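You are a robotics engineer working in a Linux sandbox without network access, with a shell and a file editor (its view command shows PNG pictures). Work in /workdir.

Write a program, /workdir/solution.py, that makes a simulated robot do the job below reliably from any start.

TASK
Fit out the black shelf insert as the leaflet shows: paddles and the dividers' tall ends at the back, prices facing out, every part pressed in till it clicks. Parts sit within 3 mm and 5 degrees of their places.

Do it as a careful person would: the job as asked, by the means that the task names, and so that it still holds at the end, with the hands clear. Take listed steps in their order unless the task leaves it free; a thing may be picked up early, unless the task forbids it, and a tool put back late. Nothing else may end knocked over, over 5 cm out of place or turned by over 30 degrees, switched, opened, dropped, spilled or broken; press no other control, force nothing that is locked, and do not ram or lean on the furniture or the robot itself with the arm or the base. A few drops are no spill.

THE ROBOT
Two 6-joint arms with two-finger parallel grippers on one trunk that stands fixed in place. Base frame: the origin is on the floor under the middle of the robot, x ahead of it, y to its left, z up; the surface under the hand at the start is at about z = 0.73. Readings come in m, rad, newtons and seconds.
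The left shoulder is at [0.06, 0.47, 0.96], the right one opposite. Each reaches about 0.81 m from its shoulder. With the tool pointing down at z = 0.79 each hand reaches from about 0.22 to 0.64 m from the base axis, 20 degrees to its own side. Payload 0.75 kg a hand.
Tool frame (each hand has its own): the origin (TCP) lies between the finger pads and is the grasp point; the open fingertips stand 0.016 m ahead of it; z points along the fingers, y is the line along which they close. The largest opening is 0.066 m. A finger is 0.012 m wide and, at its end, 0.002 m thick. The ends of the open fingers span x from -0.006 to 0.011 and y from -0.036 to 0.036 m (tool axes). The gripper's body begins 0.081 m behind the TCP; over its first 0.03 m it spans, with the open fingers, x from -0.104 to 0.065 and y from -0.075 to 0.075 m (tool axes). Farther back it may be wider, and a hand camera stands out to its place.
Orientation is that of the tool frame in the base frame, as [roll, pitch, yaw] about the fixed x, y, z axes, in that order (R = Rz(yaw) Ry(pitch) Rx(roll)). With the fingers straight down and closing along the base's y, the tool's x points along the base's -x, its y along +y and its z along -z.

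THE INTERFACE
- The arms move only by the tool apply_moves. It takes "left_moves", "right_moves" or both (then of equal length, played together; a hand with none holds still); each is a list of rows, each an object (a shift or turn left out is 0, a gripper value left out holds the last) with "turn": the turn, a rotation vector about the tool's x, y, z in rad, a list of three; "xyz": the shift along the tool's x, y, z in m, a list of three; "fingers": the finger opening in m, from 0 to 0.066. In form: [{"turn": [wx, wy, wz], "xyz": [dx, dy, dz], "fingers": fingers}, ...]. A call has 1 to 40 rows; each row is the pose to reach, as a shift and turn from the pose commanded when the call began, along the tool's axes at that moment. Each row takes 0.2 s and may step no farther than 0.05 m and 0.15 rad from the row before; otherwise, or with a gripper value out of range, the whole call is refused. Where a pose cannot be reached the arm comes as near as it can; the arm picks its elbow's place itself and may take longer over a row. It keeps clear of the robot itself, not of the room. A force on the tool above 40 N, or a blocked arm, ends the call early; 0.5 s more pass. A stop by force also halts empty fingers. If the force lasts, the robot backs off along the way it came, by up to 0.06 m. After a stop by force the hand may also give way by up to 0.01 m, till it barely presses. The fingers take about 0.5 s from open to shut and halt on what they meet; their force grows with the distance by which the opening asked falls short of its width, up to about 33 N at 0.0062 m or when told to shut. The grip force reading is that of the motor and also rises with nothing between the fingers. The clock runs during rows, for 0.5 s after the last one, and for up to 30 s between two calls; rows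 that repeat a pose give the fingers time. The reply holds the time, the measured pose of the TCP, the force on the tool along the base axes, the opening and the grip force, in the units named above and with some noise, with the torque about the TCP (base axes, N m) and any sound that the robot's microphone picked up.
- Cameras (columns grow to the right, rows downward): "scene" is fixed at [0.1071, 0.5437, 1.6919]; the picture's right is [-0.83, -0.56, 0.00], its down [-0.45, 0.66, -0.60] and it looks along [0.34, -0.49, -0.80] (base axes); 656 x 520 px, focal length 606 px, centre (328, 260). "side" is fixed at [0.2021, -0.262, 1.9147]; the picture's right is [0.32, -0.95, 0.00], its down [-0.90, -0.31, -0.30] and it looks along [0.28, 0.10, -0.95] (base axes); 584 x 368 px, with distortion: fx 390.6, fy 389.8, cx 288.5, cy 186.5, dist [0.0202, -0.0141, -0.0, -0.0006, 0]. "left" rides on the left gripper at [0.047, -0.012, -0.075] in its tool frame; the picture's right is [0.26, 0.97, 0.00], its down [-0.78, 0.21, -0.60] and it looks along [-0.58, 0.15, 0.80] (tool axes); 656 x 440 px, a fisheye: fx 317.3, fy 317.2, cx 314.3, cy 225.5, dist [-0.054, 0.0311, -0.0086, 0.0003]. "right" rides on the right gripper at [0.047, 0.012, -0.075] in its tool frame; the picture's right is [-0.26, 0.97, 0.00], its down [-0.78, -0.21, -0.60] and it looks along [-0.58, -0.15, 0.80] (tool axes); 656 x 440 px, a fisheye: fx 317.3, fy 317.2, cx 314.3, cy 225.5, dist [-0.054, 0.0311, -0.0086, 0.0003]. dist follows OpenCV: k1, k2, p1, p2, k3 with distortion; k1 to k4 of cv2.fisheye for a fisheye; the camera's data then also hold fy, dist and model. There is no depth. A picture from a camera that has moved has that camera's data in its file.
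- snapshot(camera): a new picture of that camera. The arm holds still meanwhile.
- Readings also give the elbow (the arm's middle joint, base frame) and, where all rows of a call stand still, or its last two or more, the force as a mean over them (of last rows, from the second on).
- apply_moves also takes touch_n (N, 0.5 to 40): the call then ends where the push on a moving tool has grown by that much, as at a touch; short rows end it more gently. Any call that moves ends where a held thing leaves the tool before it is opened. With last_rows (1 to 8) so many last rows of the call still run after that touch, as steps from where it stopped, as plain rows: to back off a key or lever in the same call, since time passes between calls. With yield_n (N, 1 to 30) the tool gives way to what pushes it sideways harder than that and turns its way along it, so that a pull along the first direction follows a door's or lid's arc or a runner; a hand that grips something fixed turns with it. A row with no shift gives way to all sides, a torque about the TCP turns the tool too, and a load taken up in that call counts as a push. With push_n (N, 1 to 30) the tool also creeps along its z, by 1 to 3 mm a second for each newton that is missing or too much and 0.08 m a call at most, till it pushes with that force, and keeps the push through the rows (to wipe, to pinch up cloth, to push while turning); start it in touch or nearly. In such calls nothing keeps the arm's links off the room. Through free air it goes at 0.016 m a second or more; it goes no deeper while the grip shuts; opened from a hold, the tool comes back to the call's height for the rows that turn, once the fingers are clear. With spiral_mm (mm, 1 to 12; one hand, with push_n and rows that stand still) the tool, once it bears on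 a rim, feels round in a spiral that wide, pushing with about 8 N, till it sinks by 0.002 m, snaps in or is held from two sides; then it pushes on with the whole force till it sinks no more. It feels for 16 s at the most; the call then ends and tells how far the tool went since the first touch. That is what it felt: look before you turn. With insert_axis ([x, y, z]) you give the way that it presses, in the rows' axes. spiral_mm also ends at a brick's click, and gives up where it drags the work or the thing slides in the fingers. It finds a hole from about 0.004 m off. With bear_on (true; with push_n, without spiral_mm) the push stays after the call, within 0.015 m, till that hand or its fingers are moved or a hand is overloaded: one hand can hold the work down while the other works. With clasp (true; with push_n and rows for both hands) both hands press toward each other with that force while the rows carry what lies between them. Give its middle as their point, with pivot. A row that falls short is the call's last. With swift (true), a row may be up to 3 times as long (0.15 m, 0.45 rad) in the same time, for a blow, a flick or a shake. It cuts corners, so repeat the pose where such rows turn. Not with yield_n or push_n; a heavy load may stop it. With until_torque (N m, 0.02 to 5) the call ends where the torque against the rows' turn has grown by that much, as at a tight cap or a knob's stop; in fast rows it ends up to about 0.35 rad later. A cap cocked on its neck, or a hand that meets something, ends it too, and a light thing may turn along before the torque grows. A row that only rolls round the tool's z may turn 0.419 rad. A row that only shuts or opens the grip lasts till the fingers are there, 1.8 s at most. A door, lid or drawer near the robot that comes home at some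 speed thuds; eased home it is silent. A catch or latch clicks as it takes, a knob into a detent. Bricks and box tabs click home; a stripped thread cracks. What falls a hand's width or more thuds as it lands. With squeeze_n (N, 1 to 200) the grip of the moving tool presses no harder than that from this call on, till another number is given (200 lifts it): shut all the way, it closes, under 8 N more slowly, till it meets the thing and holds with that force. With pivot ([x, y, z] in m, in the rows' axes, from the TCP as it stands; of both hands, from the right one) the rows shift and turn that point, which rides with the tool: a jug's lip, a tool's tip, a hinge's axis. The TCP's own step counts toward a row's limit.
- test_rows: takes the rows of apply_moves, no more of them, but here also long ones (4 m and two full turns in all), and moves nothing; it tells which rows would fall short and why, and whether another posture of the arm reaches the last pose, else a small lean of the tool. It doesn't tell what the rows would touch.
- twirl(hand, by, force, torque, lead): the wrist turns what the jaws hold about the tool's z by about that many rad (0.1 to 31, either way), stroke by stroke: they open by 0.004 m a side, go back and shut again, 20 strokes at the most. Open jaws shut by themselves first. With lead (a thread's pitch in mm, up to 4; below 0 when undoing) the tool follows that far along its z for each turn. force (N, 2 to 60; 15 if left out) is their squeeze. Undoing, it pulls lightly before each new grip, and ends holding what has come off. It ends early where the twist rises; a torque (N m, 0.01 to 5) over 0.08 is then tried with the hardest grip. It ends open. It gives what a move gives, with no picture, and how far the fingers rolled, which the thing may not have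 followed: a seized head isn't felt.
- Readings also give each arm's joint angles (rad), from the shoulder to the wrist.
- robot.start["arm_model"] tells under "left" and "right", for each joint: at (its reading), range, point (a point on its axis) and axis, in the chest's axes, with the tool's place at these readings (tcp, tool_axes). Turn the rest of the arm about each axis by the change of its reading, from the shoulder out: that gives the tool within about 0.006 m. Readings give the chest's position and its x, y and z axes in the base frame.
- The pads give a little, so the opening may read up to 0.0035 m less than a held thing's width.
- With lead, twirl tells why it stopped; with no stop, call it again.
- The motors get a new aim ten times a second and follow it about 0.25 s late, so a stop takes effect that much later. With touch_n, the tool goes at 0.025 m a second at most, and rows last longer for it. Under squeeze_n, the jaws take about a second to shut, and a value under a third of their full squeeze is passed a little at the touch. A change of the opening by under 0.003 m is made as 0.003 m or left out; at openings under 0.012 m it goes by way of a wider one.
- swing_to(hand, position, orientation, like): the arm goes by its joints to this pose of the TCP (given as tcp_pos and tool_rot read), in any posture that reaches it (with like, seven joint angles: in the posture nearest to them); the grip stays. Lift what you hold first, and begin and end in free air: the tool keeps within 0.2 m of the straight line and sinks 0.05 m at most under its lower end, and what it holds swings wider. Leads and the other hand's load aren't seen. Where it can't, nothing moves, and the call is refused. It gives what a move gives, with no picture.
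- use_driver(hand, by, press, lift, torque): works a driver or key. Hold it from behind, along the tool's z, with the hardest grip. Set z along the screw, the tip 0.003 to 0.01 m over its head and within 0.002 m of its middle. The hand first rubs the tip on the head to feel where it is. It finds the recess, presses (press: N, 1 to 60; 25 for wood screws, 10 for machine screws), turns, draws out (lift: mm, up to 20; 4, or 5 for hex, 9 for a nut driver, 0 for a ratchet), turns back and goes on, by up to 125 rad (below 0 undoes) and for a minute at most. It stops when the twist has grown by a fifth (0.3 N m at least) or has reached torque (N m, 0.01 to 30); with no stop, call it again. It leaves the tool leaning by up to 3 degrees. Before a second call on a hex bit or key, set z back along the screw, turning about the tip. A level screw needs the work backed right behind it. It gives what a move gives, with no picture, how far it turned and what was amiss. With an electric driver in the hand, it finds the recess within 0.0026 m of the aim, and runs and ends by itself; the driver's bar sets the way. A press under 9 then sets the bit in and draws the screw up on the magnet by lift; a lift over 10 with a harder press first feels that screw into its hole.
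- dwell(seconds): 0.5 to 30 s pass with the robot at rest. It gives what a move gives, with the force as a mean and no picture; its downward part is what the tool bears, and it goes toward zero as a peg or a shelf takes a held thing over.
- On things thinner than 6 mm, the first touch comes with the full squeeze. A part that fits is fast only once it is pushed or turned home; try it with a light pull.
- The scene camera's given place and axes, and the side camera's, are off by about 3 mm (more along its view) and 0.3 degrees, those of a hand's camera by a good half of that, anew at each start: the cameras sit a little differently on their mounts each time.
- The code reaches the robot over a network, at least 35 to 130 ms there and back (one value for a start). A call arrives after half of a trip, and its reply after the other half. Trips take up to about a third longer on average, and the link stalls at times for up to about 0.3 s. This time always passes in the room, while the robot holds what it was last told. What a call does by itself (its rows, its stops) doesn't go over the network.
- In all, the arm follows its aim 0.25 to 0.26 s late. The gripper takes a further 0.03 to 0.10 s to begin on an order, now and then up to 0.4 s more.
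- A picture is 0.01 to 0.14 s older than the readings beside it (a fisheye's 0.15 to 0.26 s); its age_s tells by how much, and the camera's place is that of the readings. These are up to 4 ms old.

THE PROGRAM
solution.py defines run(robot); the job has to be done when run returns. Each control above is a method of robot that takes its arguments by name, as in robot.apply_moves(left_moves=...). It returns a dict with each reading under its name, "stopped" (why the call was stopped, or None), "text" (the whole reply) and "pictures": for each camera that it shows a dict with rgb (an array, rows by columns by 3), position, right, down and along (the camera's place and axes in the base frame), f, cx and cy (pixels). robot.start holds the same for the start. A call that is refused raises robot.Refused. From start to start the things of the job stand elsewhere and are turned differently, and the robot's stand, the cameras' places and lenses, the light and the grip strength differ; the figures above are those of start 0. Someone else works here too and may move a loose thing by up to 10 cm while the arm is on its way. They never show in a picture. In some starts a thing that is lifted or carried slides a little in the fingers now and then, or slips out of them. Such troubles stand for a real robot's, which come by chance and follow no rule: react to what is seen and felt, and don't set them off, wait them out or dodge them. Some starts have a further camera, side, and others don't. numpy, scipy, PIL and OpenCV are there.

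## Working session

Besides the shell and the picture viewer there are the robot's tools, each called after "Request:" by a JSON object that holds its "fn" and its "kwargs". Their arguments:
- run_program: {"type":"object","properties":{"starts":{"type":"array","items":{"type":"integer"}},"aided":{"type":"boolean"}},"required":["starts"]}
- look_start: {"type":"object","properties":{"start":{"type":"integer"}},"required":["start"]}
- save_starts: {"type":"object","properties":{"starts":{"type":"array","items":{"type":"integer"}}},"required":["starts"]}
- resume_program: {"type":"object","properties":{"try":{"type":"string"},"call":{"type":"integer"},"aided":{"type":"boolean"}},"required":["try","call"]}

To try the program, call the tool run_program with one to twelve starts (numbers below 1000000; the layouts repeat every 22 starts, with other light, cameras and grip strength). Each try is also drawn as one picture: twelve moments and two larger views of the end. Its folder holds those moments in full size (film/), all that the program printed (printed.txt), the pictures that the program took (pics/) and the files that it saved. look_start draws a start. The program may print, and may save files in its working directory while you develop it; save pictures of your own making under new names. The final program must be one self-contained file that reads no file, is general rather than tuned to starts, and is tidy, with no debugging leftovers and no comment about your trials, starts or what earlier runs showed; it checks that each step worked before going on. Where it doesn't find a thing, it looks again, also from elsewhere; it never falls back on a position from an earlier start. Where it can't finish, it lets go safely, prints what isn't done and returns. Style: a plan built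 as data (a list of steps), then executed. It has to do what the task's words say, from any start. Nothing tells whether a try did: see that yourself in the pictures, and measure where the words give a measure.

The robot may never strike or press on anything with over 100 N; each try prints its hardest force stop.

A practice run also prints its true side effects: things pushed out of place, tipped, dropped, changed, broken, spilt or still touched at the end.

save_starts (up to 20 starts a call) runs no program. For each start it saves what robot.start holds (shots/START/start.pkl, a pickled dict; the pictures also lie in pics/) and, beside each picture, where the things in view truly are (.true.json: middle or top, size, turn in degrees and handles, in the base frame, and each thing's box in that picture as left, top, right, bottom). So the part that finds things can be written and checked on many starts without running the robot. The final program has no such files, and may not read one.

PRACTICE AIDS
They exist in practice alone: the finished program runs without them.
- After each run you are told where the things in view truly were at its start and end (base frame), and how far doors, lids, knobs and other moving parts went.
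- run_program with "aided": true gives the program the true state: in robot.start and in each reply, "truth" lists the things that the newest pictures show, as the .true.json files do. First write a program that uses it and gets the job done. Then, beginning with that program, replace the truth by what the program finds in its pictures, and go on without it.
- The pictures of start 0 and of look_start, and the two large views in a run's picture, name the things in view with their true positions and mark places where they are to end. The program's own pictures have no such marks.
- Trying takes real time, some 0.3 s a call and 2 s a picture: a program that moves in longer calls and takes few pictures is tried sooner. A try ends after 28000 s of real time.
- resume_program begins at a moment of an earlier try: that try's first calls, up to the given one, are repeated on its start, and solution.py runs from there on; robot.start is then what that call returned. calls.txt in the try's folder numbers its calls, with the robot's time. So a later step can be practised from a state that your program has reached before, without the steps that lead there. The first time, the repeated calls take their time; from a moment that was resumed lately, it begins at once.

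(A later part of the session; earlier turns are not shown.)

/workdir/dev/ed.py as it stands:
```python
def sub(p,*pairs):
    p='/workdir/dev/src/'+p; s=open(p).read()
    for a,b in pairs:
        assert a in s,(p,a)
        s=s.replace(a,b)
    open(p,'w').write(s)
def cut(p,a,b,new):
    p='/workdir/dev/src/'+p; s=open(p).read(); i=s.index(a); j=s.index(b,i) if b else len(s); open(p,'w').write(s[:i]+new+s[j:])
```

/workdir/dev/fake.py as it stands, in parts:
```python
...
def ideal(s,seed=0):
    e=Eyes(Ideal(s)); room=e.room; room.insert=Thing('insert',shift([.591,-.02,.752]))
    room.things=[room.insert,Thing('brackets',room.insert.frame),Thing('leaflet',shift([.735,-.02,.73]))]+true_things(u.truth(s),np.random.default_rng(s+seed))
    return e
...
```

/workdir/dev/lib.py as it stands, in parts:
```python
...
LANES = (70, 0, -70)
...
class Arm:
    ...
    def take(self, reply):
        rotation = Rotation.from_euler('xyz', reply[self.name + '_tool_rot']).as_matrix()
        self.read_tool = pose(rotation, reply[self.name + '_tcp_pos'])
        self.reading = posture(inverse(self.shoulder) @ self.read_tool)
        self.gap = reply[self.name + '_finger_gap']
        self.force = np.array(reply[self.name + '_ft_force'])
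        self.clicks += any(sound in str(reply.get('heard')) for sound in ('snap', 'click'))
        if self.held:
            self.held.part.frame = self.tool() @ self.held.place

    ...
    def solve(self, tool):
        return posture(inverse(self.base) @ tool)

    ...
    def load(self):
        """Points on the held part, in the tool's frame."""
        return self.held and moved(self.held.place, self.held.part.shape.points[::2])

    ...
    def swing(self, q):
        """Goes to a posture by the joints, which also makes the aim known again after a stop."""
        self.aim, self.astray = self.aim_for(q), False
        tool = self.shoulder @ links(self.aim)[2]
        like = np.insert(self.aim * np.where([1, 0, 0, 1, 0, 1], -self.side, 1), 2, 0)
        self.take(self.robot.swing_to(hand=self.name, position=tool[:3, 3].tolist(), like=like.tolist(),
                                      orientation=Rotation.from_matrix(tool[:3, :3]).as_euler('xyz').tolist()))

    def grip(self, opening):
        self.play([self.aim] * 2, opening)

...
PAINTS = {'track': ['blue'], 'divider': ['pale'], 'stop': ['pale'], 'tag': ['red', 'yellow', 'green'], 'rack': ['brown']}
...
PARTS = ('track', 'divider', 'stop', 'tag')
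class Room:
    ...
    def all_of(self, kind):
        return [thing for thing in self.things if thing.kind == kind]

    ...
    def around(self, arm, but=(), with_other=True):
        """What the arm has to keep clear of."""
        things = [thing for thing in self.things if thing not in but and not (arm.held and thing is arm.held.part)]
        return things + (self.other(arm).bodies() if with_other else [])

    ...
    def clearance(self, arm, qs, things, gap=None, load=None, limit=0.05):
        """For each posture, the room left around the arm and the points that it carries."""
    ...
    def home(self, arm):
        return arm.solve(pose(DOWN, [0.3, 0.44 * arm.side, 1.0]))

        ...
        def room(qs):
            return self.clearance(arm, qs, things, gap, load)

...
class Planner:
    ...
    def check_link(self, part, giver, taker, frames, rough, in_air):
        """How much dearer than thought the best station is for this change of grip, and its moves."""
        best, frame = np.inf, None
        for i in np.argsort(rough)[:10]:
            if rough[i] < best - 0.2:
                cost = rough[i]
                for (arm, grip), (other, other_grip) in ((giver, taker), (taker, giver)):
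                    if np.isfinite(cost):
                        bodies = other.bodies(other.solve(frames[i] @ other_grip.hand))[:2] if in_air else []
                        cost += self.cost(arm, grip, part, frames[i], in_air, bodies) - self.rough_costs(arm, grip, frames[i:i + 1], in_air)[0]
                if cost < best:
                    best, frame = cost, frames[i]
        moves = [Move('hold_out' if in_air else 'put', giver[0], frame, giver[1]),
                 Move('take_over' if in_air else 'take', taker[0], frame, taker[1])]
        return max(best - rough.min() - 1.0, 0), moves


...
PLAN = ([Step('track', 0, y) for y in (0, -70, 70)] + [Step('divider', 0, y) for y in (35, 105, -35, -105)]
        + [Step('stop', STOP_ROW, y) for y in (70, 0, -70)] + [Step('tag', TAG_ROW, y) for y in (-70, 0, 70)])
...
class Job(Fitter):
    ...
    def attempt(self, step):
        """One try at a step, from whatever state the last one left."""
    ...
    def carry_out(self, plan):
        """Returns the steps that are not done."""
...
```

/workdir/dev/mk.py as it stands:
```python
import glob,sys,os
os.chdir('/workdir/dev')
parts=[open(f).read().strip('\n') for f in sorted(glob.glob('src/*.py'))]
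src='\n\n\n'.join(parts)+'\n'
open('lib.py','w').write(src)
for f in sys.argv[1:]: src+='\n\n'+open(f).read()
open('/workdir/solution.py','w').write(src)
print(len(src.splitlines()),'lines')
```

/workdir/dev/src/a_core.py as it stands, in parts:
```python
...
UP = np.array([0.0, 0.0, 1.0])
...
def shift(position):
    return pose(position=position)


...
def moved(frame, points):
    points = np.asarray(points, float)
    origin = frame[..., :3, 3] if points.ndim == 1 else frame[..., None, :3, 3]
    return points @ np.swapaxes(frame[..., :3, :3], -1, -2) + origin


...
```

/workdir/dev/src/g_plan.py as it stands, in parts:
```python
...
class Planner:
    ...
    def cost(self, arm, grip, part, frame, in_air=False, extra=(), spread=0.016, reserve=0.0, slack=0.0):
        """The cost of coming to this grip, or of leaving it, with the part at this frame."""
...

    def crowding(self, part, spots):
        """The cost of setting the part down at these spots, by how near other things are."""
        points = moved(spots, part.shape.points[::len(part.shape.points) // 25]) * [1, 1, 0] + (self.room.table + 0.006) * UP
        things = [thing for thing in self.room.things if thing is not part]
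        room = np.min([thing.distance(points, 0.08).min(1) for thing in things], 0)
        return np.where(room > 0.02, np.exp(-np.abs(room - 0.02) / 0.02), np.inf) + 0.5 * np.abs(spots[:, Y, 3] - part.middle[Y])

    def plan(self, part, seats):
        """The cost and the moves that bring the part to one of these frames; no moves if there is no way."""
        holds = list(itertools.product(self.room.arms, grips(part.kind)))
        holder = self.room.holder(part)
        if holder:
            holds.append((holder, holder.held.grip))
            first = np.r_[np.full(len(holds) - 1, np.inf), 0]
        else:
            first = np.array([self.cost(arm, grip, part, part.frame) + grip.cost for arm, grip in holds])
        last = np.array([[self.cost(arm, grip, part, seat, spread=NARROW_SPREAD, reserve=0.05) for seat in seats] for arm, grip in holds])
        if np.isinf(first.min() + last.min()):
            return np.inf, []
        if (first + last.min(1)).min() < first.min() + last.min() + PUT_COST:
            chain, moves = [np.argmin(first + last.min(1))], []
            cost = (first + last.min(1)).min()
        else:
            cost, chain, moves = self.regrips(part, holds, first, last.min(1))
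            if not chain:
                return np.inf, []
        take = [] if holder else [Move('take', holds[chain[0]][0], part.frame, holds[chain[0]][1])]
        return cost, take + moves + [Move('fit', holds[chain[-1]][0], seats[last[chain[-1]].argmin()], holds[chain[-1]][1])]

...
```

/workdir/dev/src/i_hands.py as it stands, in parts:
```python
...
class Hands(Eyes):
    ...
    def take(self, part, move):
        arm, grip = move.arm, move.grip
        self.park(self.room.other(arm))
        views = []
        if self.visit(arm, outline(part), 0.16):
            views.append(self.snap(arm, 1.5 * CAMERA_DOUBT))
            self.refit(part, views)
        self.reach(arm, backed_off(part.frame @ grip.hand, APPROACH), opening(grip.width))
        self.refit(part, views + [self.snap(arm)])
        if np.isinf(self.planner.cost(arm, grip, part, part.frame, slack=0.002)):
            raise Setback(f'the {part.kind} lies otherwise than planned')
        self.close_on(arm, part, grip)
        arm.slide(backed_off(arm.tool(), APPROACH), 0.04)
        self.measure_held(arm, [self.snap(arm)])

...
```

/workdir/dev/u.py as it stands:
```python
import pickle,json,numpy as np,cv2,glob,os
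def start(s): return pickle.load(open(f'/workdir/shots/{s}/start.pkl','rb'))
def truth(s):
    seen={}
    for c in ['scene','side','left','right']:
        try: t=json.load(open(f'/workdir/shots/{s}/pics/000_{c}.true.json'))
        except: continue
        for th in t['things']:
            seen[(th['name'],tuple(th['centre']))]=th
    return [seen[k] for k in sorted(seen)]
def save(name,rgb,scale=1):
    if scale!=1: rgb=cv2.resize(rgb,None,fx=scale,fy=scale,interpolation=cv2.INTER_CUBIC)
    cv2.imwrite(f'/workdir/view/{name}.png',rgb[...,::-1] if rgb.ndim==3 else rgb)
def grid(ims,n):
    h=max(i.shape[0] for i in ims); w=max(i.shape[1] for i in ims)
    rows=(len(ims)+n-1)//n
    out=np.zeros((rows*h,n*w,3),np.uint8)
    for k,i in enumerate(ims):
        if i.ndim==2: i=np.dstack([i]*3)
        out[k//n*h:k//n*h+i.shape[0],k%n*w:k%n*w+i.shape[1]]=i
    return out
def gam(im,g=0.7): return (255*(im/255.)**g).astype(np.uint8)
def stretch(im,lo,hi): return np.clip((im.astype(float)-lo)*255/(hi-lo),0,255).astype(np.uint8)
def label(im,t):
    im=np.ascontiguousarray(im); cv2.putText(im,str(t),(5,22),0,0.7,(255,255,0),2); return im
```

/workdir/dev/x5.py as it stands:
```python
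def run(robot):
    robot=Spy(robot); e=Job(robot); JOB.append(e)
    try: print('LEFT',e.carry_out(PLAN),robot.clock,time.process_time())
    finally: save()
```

```bash
cd /workdir/dev; cat > t8.py <<'EOF'
from fake import *
import lib,sys,traceback
class Bot(Ideal):
    def __init__(s,n): super().__init__(n); s.gap={'left':.066,'right':.066}; s.width=0; s.snaps=0
    def reply(s):
        r=super().reply()
        for h in s.gap: r[h+'_finger_gap']=s.gap[h]
        return r
    def apply_moves(s,**k):
        for h in s.gap:
            for m in k.get(h+'_moves',[]):
                if 'fingers' in m: s.gap[h]=max(m['fingers'],s.width)
        return super().apply_moves(**k)
class J(Job):
    def refit(s,*a): pass
    def measure_held(s,*a): pass
    def snap(s,arm,*a):
        s.robot.snaps+=1
        return super().snap(arm,*a)
    def pinned_views(s,arms): return [s.snap(a) for a in arms]
    def close_on(s,arm,part,grip,in_air=False):
        s.robot.width=grip.width; super().close_on(arm,part,grip,in_air); s.robot.width=0
    def press(s,arm,c): super().press(arm,c); arm.clicks+=(not arm.held or not POKE)
    def check_seat(s,part,seat,views,clicked): part.frame=seat; part.seated=clicked
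    def take_stock(s,*a,**k): s.room.things+=[t for t in s.all if t not in s.room.things]
    def get_ready(s):
        for arm in s.arms: arm.swing(s.room.home(arm)); arm.lag.weights*=0; arm.lag.spread*=0
        for arm in s.arms: s.lenses[arm]=s.snap(arm)
        s.tag_colours=dict(zip(LANES,PAINTS['tag']))
out=[]
def tr(tag,*a):
    if tag=='plan': out.append('%s:%s'%(a[0].kind[:2],''.join({'take':n[0].upper()+str(w),'put':'_','hold_out':'^','take_over':n[0].upper()+str(w),'fit':''}[m] for m,n,w in a[2]) or 'DRAG'))
lib.trace=tr
POKE=int(sys.argv[1])//100; seed=int(sys.argv[1])%100; P=None
for s in map(int,sys.argv[2:]):
    j=J(Bot(s)); e=ideal(s,seed*100); j.room.insert=e.room.insert; j.room.things=e.room.things; j.all=list(e.room.things); t=time.time(); out.clear()
    if P: 
        for k in PARTS: pass
    try: left=j.carry_out(PLAN)
    except Exception: traceback.print_exc(); left='crash'
    print(s,'LEFT',len(left),'%ds calls %d rows %d snaps %d'%(time.time()-t,j.robot.calls,j.robot.rows,j.robot.snaps),' '.join(out),flush=True)
EOF
export OMP_NUM_THREADS=1; (timeout 570 python3 t8.py 0 0 2 > o1.txt 2>&1 &  timeout 570 python3 t8.py 100 9 21 > o2.txt 2>&1; wait); cat o1.txt o2.txt
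```

```text
Setback: the track lies otherwise than planned
Setback: the track lies otherwise than planned
Setback: the track lies otherwise than planned
Setback: the track lies otherwise than planned
Setback: the track lies otherwise than planned
Setback: the track lies otherwise than planned
Setback: the track lies otherwise than planned
Setback: the track lies otherwise than planned
Setback: the track lies otherwise than planned
Setback: the track lies otherwise than planned
0 LEFT 13 37s calls 146 rows 1853 snaps 72 tr:R5_R40 tr:R5_R40 tr:R5_R40 tr:R5_R40 tr:R5_R40 tr:R5_R40 tr:R5_R40 tr:R5_R40 tr:R5_R40 tr:R5_R40
Setback: the stop lies otherwise than planned
Setback: the stop lies otherwise than planned
Setback: the stop lies otherwise than planned
Setback: the stop lies otherwise than planned
Setback: the stop lies otherwise than planned
Setback: the stop lies otherwise than planned
Setback: the stop lies otherwise than planned
Setback: the stop lies otherwise than planned
Setback: the stop lies otherwise than planned
Setback: the stop lies otherwise than planned
2 LEFT 6 109s calls 370 rows 4909 snaps 175 tr:R40 tr:R6_R5_R38 tr:R6^L40 di:L4 di:L4 di:L4_R4 di:L4^R4 st:R8_L58 st:R8_L58 st:R8_L58 st:R8_L58 st:R8_L58 st:R8_L58 st:R8_L58 st:R8_L58 st:R8_L58 st:R8_L58
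Setback: the track lies otherwise than planned
Setback: the track lies otherwise than planned
Setback: the track lies otherwise than planned
Setback: the track lies otherwise than planned
Setback: the track lies otherwise than planned
Setback: the track lies otherwise than planned
Setback: the track lies otherwise than planned
Setback: the track lies otherwise than planned
Setback: the track lies otherwise than planned
Setback: the track lies otherwise than planned
9 LEFT 13 52s calls 146 rows 1802 snaps 72 tr:R5_R40 tr:R5_R40 tr:R5_R40 tr:R5_R40 tr:R5_R40 tr:R5_R40 tr:R5_R40 tr:R5_R40 tr:R5_R40 tr:R5_R40
Setback: the track does not go into its seat
Setback: the track does not go into its seat
Setback: the track does not go into its seat
Setback: the track does not go into its seat
Setback: the track does not go into its seat
Setback: the track does not go into its seat
Setback: the track does not go into its seat
Setback: the track does not go into its seat
Setback: the track does not go into its seat
Setback: the track does not go into its seat
21 LEFT 12 33s calls 403 rows 5002 snaps 214 tr:R40 tr:R5_R38 tr:DRAG tr:DRAG tr:DRAG tr:DRAG tr:DRAG tr:DRAG tr:DRAG tr:DRAG tr:DRAG
```

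```bash
cd /workdir/dev; python3 - <<'EOF'
from ed import *
sub('g_plan.py',("""    def crowding(self""","""    def grounded(self, part):
        \"\"\"The part's frame, set right on the table if it was measured a little above or below it.\"\"\"
        height = moved(part.frame, part.shape.corners)[:, Z].min() - self.room.table
        return shift(-height * (height < 0.005) * UP) @ part.frame

    def crowding(self"""),
 ("            first = np.array([self.cost(arm, grip, part, part.frame) + grip.cost for arm, grip in holds])","            frame = self.grounded(part)\n            first = np.array([self.cost(arm, grip, part, frame) + grip.cost for arm, grip in holds])"))
sub('i_hands.py',("self.planner.cost(arm, grip, part, part.frame, slack=0.002)","self.planner.cost(arm, grip, part, self.planner.grounded(part), slack=0.0015)"))
EOF
sed -i 's/    def press(s,arm,c): super().press(arm,c); /    def press(s,arm,c): /' t8.py; sed -i 's/    def refit(s,\*a): pass/    def refit(s,p,v): p.frame=s.planner.grounded(p)/' t8.py
python3 mk.py dbg.py x5.py; export OMP_NUM_THREADS=1; (timeout 570 python3 t8.py 0 0 2 > o1.txt 2>&1 &  timeout 570 python3 t8.py 100 9 21 > o2.txt 2>&1; wait); cat o1.txt o2.txt | uniq -c
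```

```text
2034 lines
      1 Setback: the track is not where it was
      1 0 LEFT 0 95s calls 362 rows 4899 snaps 202 tr:R5_R40 tr:R6_R5_R38 tr:DRAG tr:R6_R5_L40 di:L4 di:L4 di:L4_R4 di:L4^R4 st:R8_L58 st:R58 st:R8_R58 ta:L7_R7 ta:L7 ta:L7
     10 Setback: the track lies otherwise than planned
      1 2 LEFT 12 35s calls 54 rows 857 snaps 41 tr:R40 tr:R6_R5_R38 tr:R5_R38 tr:R5_R38 tr:R5_R38 tr:R5_R38 tr:R5_R38 tr:R5_R38 tr:R5_R38 tr:R5_R38 tr:R5_R38
      4 Setback: the right arm finds no way there
      6 Setback: the right arm cannot reach that
      1 9 LEFT 12 20s calls 46 rows 648 snaps 24 tr:R5_R40 tr:R5_R38 tr:_R38 tr:_R38 tr:_R38
      1 Setback: the divider is not where it was
      1 21 LEFT 0 112s calls 400 rows 5669 snaps 234 tr:R40 tr:R5_R38 tr:R6^L40 di:L4 di:L4^R4_L4 di:L4^R4 di:DRAG di:L4^R4 st:R8_L58 st:R8_R58 st:R8_R58 ta:L7_R7 ta:L7 ta:L7
```

```bash
cd /workdir/dev; cat > /tmp/dbg.py <<'EOF'
import sys; sys.argv=['',0]; sys.path.insert(0,'/workdir/dev')
exec(open('/workdir/dev/t8.py').read())
import lib
lib.TRIES=2
for s in (2,9):
    j=J(Bot(s)); e=ideal(s); j.room.insert=e.room.insert; j.room.things=e.room.things; j.all=list(e.room.things)
    op=j.planner.plan
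    def plan(part,seats):
        c,m=op(part,seats)
        print(round(c,2),[(x.action,x.arm.solve(x.frame@x.grip.hand).round(2),x.frame[:3,3].round(3),j.planner.cost(x.arm,x.grip,part,x.frame).round(2)) for x in m]); return c,m
    j.planner.plan=plan
    j.get_ready()
    for st in PLAN[:2]:
        try: j.attempt(st)
        except Setback as x:
            traceback.print_exc(limit=-3); a=j.arms[1]; print(a.q,j.room.clearance(a,a.q,j.room.around(a),load=a.load()),[t.frame[:3,3] for t in j.room.all_of('track')])
EOF
OMP_NUM_THREADS=1 python3 /tmp/dbg.py 2>&1 | cut -c1-900 | sed 's/array//g; s/np.float..//g'
```

```text
Traceback (most recent call last):
  File "/tmp/dbg.py", line 14, in <module>
    try: j.attempt(st)
         ~~~~~~~~~^^^^
  File "/workdir/dev/lib.py", line 1925, in attempt
    getattr(self, move.action)(part, move)
    ~~~~~~~~~~~~~~~~~~~~~~~~~~^^^^^^^^^^^^
  File "/workdir/dev/lib.py", line 1628, in take
    raise Setback(f'the {part.kind} lies otherwise than planned')
lib.Setback: the track lies otherwise than planned
Traceback (most recent call last):
  File "/workdir/dev/lib.py", line 1925, in attempt
    getattr(self, move.action)(part, move)
    ~~~~~~~~~~~~~~~~~~~~~~~~~~^^^^^^^^^^^^
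  File "/workdir/dev/lib.py", line 1655, in put
    self.reach(arm, shift(0.03 * UP) @ move.frame @ inverse(arm.held.place))
    ~~~~~~~~~~^^^^^^^^^^^^^^^^^^^^^^^^^^^^^^^^^^^^^^^^^^^^^^^^^^^^^^^^^^^^^^
  File "/workdir/dev/lib.py", line 1591, in reach
    raise Setback(f'the {arm.name} arm finds no way there')
lib.Setback: the right arm finds no way there
7.09 [('take', ([ 0.01,  0.58,  1.77, -0.09,  0.67, -2.5 ]), ([ 0.529, -0.482,  0.75 ]), (0.07)), ('put', ([ 0.08,  0.39,  2.15, -0.01,  0.73,  0.09]), ([ 0.353, -0.449,  0.75 ]), (0.07)), ('take', ([ 0.54,  0.6 ,  1.92, -0.64,  1.1 ,  2.55]), ([ 0.353, -0.449,  0.75 ]), (0.08)), ('put', ([ 0.68,  0.64,  1.97, -0.5 ,  1.38, -0.31]), ([ 0.353, -0.42 ,  0.73 ]), (0.16)), ('take', ([0.01, 0.79, 1.61, 0.17, 1.37, 0.19]), ([ 0.353, -0.42 ,  0.73 ]), (0.89)), ('fit', ([ 0.89,  1.13,  0.81, -0.67,  0.88, -1.89]), ([ 0.591, -0.02 ,  0.752]), (1.5))]
3.35 [('take', ([ 0.6 ,  0.81,  1.65, -1.4 ,  0.59,  2.07]), ([ 0.609, -0.269,  0.73 ]), (0.89)), ('fit', ([ 0.92,  1.11,  0.9 , -0.89,  0.81,  1.45]), ([ 0.591, -0.02 ,  0.752]), (1.35))]
7.56 [('take', ([ 0.07,  1.04,  0.98,  0.08,  0.46, -0.08]), ([ 0.756, -0.408,  0.75 ]), (0.26)), ('put', ([-0.07,  0.51,  2.13,  0.63,  1.02, -2.63]), ([ 0.327, -0.374,  0.75 ]), (0.11)), ('take', ([ 0.33,  0.88,  1.41, -0.14,  1.64, -0.15]), ([ 0.327, -0.374,  0.75 ]), (0.34)), ('put', ([ 0.7 ,  0.47,  2.2 , -0.64,  1.13,  2.75]), ([ 0.353, -0.42 ,  0.73 ]), (0.24)), ('take', ([0.11, 0.81, 1.57, 0.07, 1.41, 0.07]), ([ 0.353, -0.42 ,  0.73 ]), (0.89)), ('fit', ([ 0.89,  1.13,  0.81, -0.67,  0.88, -1.89]), ([ 0.591, -0.02 ,  0.752]), (1.5))]
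5.29 [('take', ([ 0.01,  0.58,  1.77, -0.09,  0.67, -2.5 ]), ([ 0.529, -0.482,  0.75 ]), (0.07)), ('put', ([ 0.08,  0.39,  2.15, -0.01,  0.73,  0.09]), ([ 0.353, -0.449,  0.75 ]), (0.07)), ('take', ([ 0.54,  0.6 ,  1.92, -0.64,  1.1 ,  2.55]), ([ 0.353, -0.449,  0.75 ]), (0.08)), ('put', ([ 0.68,  0.64,  1.97, -0.5 ,  1.38, -0.31]), ([ 0.353, -0.42 ,  0.73 ]), (0.16)), ('take', ([0.06, 0.63, 1.91, 0.23, 1.37, 0.18]), ([ 0.353, -0.42 ,  0.73 ]), (0.07)), ('fit', ([ 0.73,  1.06,  0.89, -0.79,  0.72, -1.93]), ([ 0.591, -0.09 ,  0.752]), (0.45))]
5.73 [('take', ([ 0.07,  1.04,  0.98,  0.08,  0.46, -0.08]), ([ 0.756, -0.408,  0.75 ]), (0.26)), ('put', ([-0.07,  0.51,  2.13,  0.63,  1.02, -2.63]), ([ 0.327, -0.374,  0.75 ]), (0.11)), ('take', ([ 0.33,  0.88,  1.41, -0.14,  1.64, -0.15]), ([ 0.327, -0.374,  0.75 ]), (0.34)), ('put', ([ 0.75,  0.41,  2.36, -0.84,  1.  ,  2.75]), ([ 0.353, -0.42 ,  0.73 ]), (0.61)), ('take', ([ 0.19,  0.64,  1.88, -0.05,  1.41, -0.04]), ([ 0.353, -0.42 ,  0.73 ]), (0.14)), ('fit', ([ 0.73,  1.06,  0.89, -0.79,  0.72, -1.93]), ([ 0.591, -0.09 ,  0.752]), (0.45))]
[ 0.542  0.498  1.926 -0.615  1.185  2.487] [0.026] [([ 0.353, -0.449,  0.75 ]), ([ 0.591, -0.02 ,  0.752]), ([ 0.756, -0.408,  0.75 ])]
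4.69 [('take', ([-0.05,  0.72,  1.74,  0.96,  1.06, -2.35]), ([ 0.521, -0.287,  0.75 ]), (0.07)), ('put', ([0.07, 0.47, 2.23, 1.94, 0.52, 0.6 ]), ([ 0.463, -0.3  ,  0.73 ]), (0.09)), ('take', ([ 0.84,  0.73,  1.85, -1.04,  0.96,  2.43]), ([ 0.463, -0.3  ,  0.73 ]), (0.88)), ('fit', ([ 0.92,  1.11,  0.9 , -0.89,  0.81,  1.45]), ([ 0.591, -0.02 ,  0.752]), (1.35))]
7.18 [('take', ([-0.04,  1.01,  0.9 ,  0.3 ,  1.23,  1.51]), ([ 0.683, -0.383,  0.75 ]), (0.78)), ('put', ([ 0.03,  0.84,  1.88,  1.49,  1.32, -2.7 ]), ([ 0.403, -0.24 ,  0.73 ]), (1.05)), ('take', ([ 0.91,  0.5 ,  2.32, -1.79,  0.52,  2.62]), ([ 0.403, -0.24 ,  0.73 ]), (0.91)), ('fit', ([ 0.89,  1.14,  0.78, -0.65,  0.89,  1.22]), ([ 0.591, -0.02 ,  0.752]), (1.59))]
7.36 [('take', ([ 0.21,  1.03,  1.01, -0.09,  0.45,  0.1 ]), ([ 0.742, -0.334,  0.75 ]), (0.33)), ('put', ([ 0.91,  0.58,  1.98, -0.56,  1.1 ,  2.6 ]), ([ 0.325, -0.308,  0.75 ]), (0.1)), ('take', ([0.53, 0.86, 1.38, 0.17, 1.56, 0.21]), ([ 0.325, -0.308,  0.75 ]), (0.14)), ('put', ([ 1.29,  0.68,  1.84, -1.34,  0.9 ,  2.34]), ([ 0.353, -0.12 ,  0.73 ]), (0.37)), ('take', ([ 0.51,  0.62,  2.14,  1.66,  0.67, -2.59]), ([ 0.353, -0.12 ,  0.73 ]), (0.9)), ('fit', ([ 0.92,  1.11,  0.9 , -0.89,  0.81,  1.45]), ([ 0.591, -0.02 ,  0.752]), (1.35))]
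4.04 [('take', ([-0.04,  1.01,  0.9 ,  0.3 ,  1.23,  1.51]), ([ 0.683, -0.383,  0.75 ]), (0.78)), ('put', ([-0.13,  0.85,  1.85,  1.57,  1.28, -2.68]), ([ 0.463, -0.3  ,  0.73 ]), (0.37)), ('take', ([ 0.58,  0.56,  2.06, -1.68,  0.56, -0.77]), ([ 0.463, -0.3  ,  0.73 ]), (0.07)), ('fit', ([ 0.73,  1.06,  0.89, -0.79,  0.72, -1.93]), ([ 0.591, -0.09 ,  0.752]), (0.45))]
5.34 [('take', ([ 0.21,  1.03,  1.01, -0.09,  0.45,  0.1 ]), ([ 0.742, -0.334,  0.75 ]), (0.33)), ('put', ([ 0.94,  0.39,  2.45, -1.77,  0.53,  2.62]), ([ 0.353, -0.269,  0.75 ]), (0.12)), ('take', ([ 1.02,  0.84,  1.51, -0.38,  1.52, -0.38]), ([ 0.353, -0.269,  0.75 ]), (0.22)), ('put', ([ 1.02,  0.49,  2.15, -1.14,  0.89,  2.48]), ([ 0.353, -0.3  ,  0.73 ]), (0.07)), ('take', ([0.32, 0.41, 2.47, 2.17, 0.61, 0.31]), ([ 0.353, -0.3  ,  0.73 ]), (0.08)), ('fit', ([ 0.73,  1.06,  0.89, -0.79,  0.72, -1.93]), ([ 0.591, -0.09 ,  0.752]), (0.45))]
[-0.044  0.953  0.886  0.292  1.302  1.536] [0.002] [([ 0.591, -0.02 ,  0.752]), ([ 0.683, -0.383,  0.79 ]), ([ 0.742, -0.334,  0.75 ])]
```

```bash
cd /workdir; ls dev dev/src; wc -l dev/src/*.py
```

```text
dev:
an1.pkl
an1.py
an2.py
an3.py
ba.py
base.py
cal1.pkl
cal2.pkl
cal3.pkl
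dbg.py
divider.pkl
e1.py
e2.py
e3.py
e4.py
ed.py
fake.py
g1.py
g2.py
gen.py
gen2.py
geo0.pkl
geom.py
grip.pkl
ins.pkl
ins2.pkl
ins3.pkl
lib.py
m_ins.py
m_ins2.py
m_ins3.py
m_parts.py
mk.py
mkstate.py
o1.txt
o2.txt
p.out
src
state.py
stop.pkl
t1.py
t2.py
t3.py
t4.py
t5.py
t6.py
t7.py
t8.py
tab.py
tag.pkl
things1.pkl
things16.pkl
track.pkl
u.py
v.py
views.py
x1.py
x2.py
x3.py
x4.py
x5.py
y1.py
y2.py
y3.py

dev/src:
a_core.py
b_shapes.py
c_arm.py
d_vision.py
e_find.py
f_room.py
g_plan.py
h_eyes.py
i_hands.py
j_fit.py
k_job.py
   157 dev/src/a_core.py
   175 dev/src/b_shapes.py
   167 dev/src/c_arm.py
   227 dev/src/d_vision.py
   209 dev/src/e_find.py
   138 dev/src/f_room.py
   228 dev/src/g_plan.py
   232 dev/src/h_eyes.py
   133 dev/src/i_hands.py
   179 dev/src/j_fit.py
   117 dev/src/k_job.py
  1962 total
```

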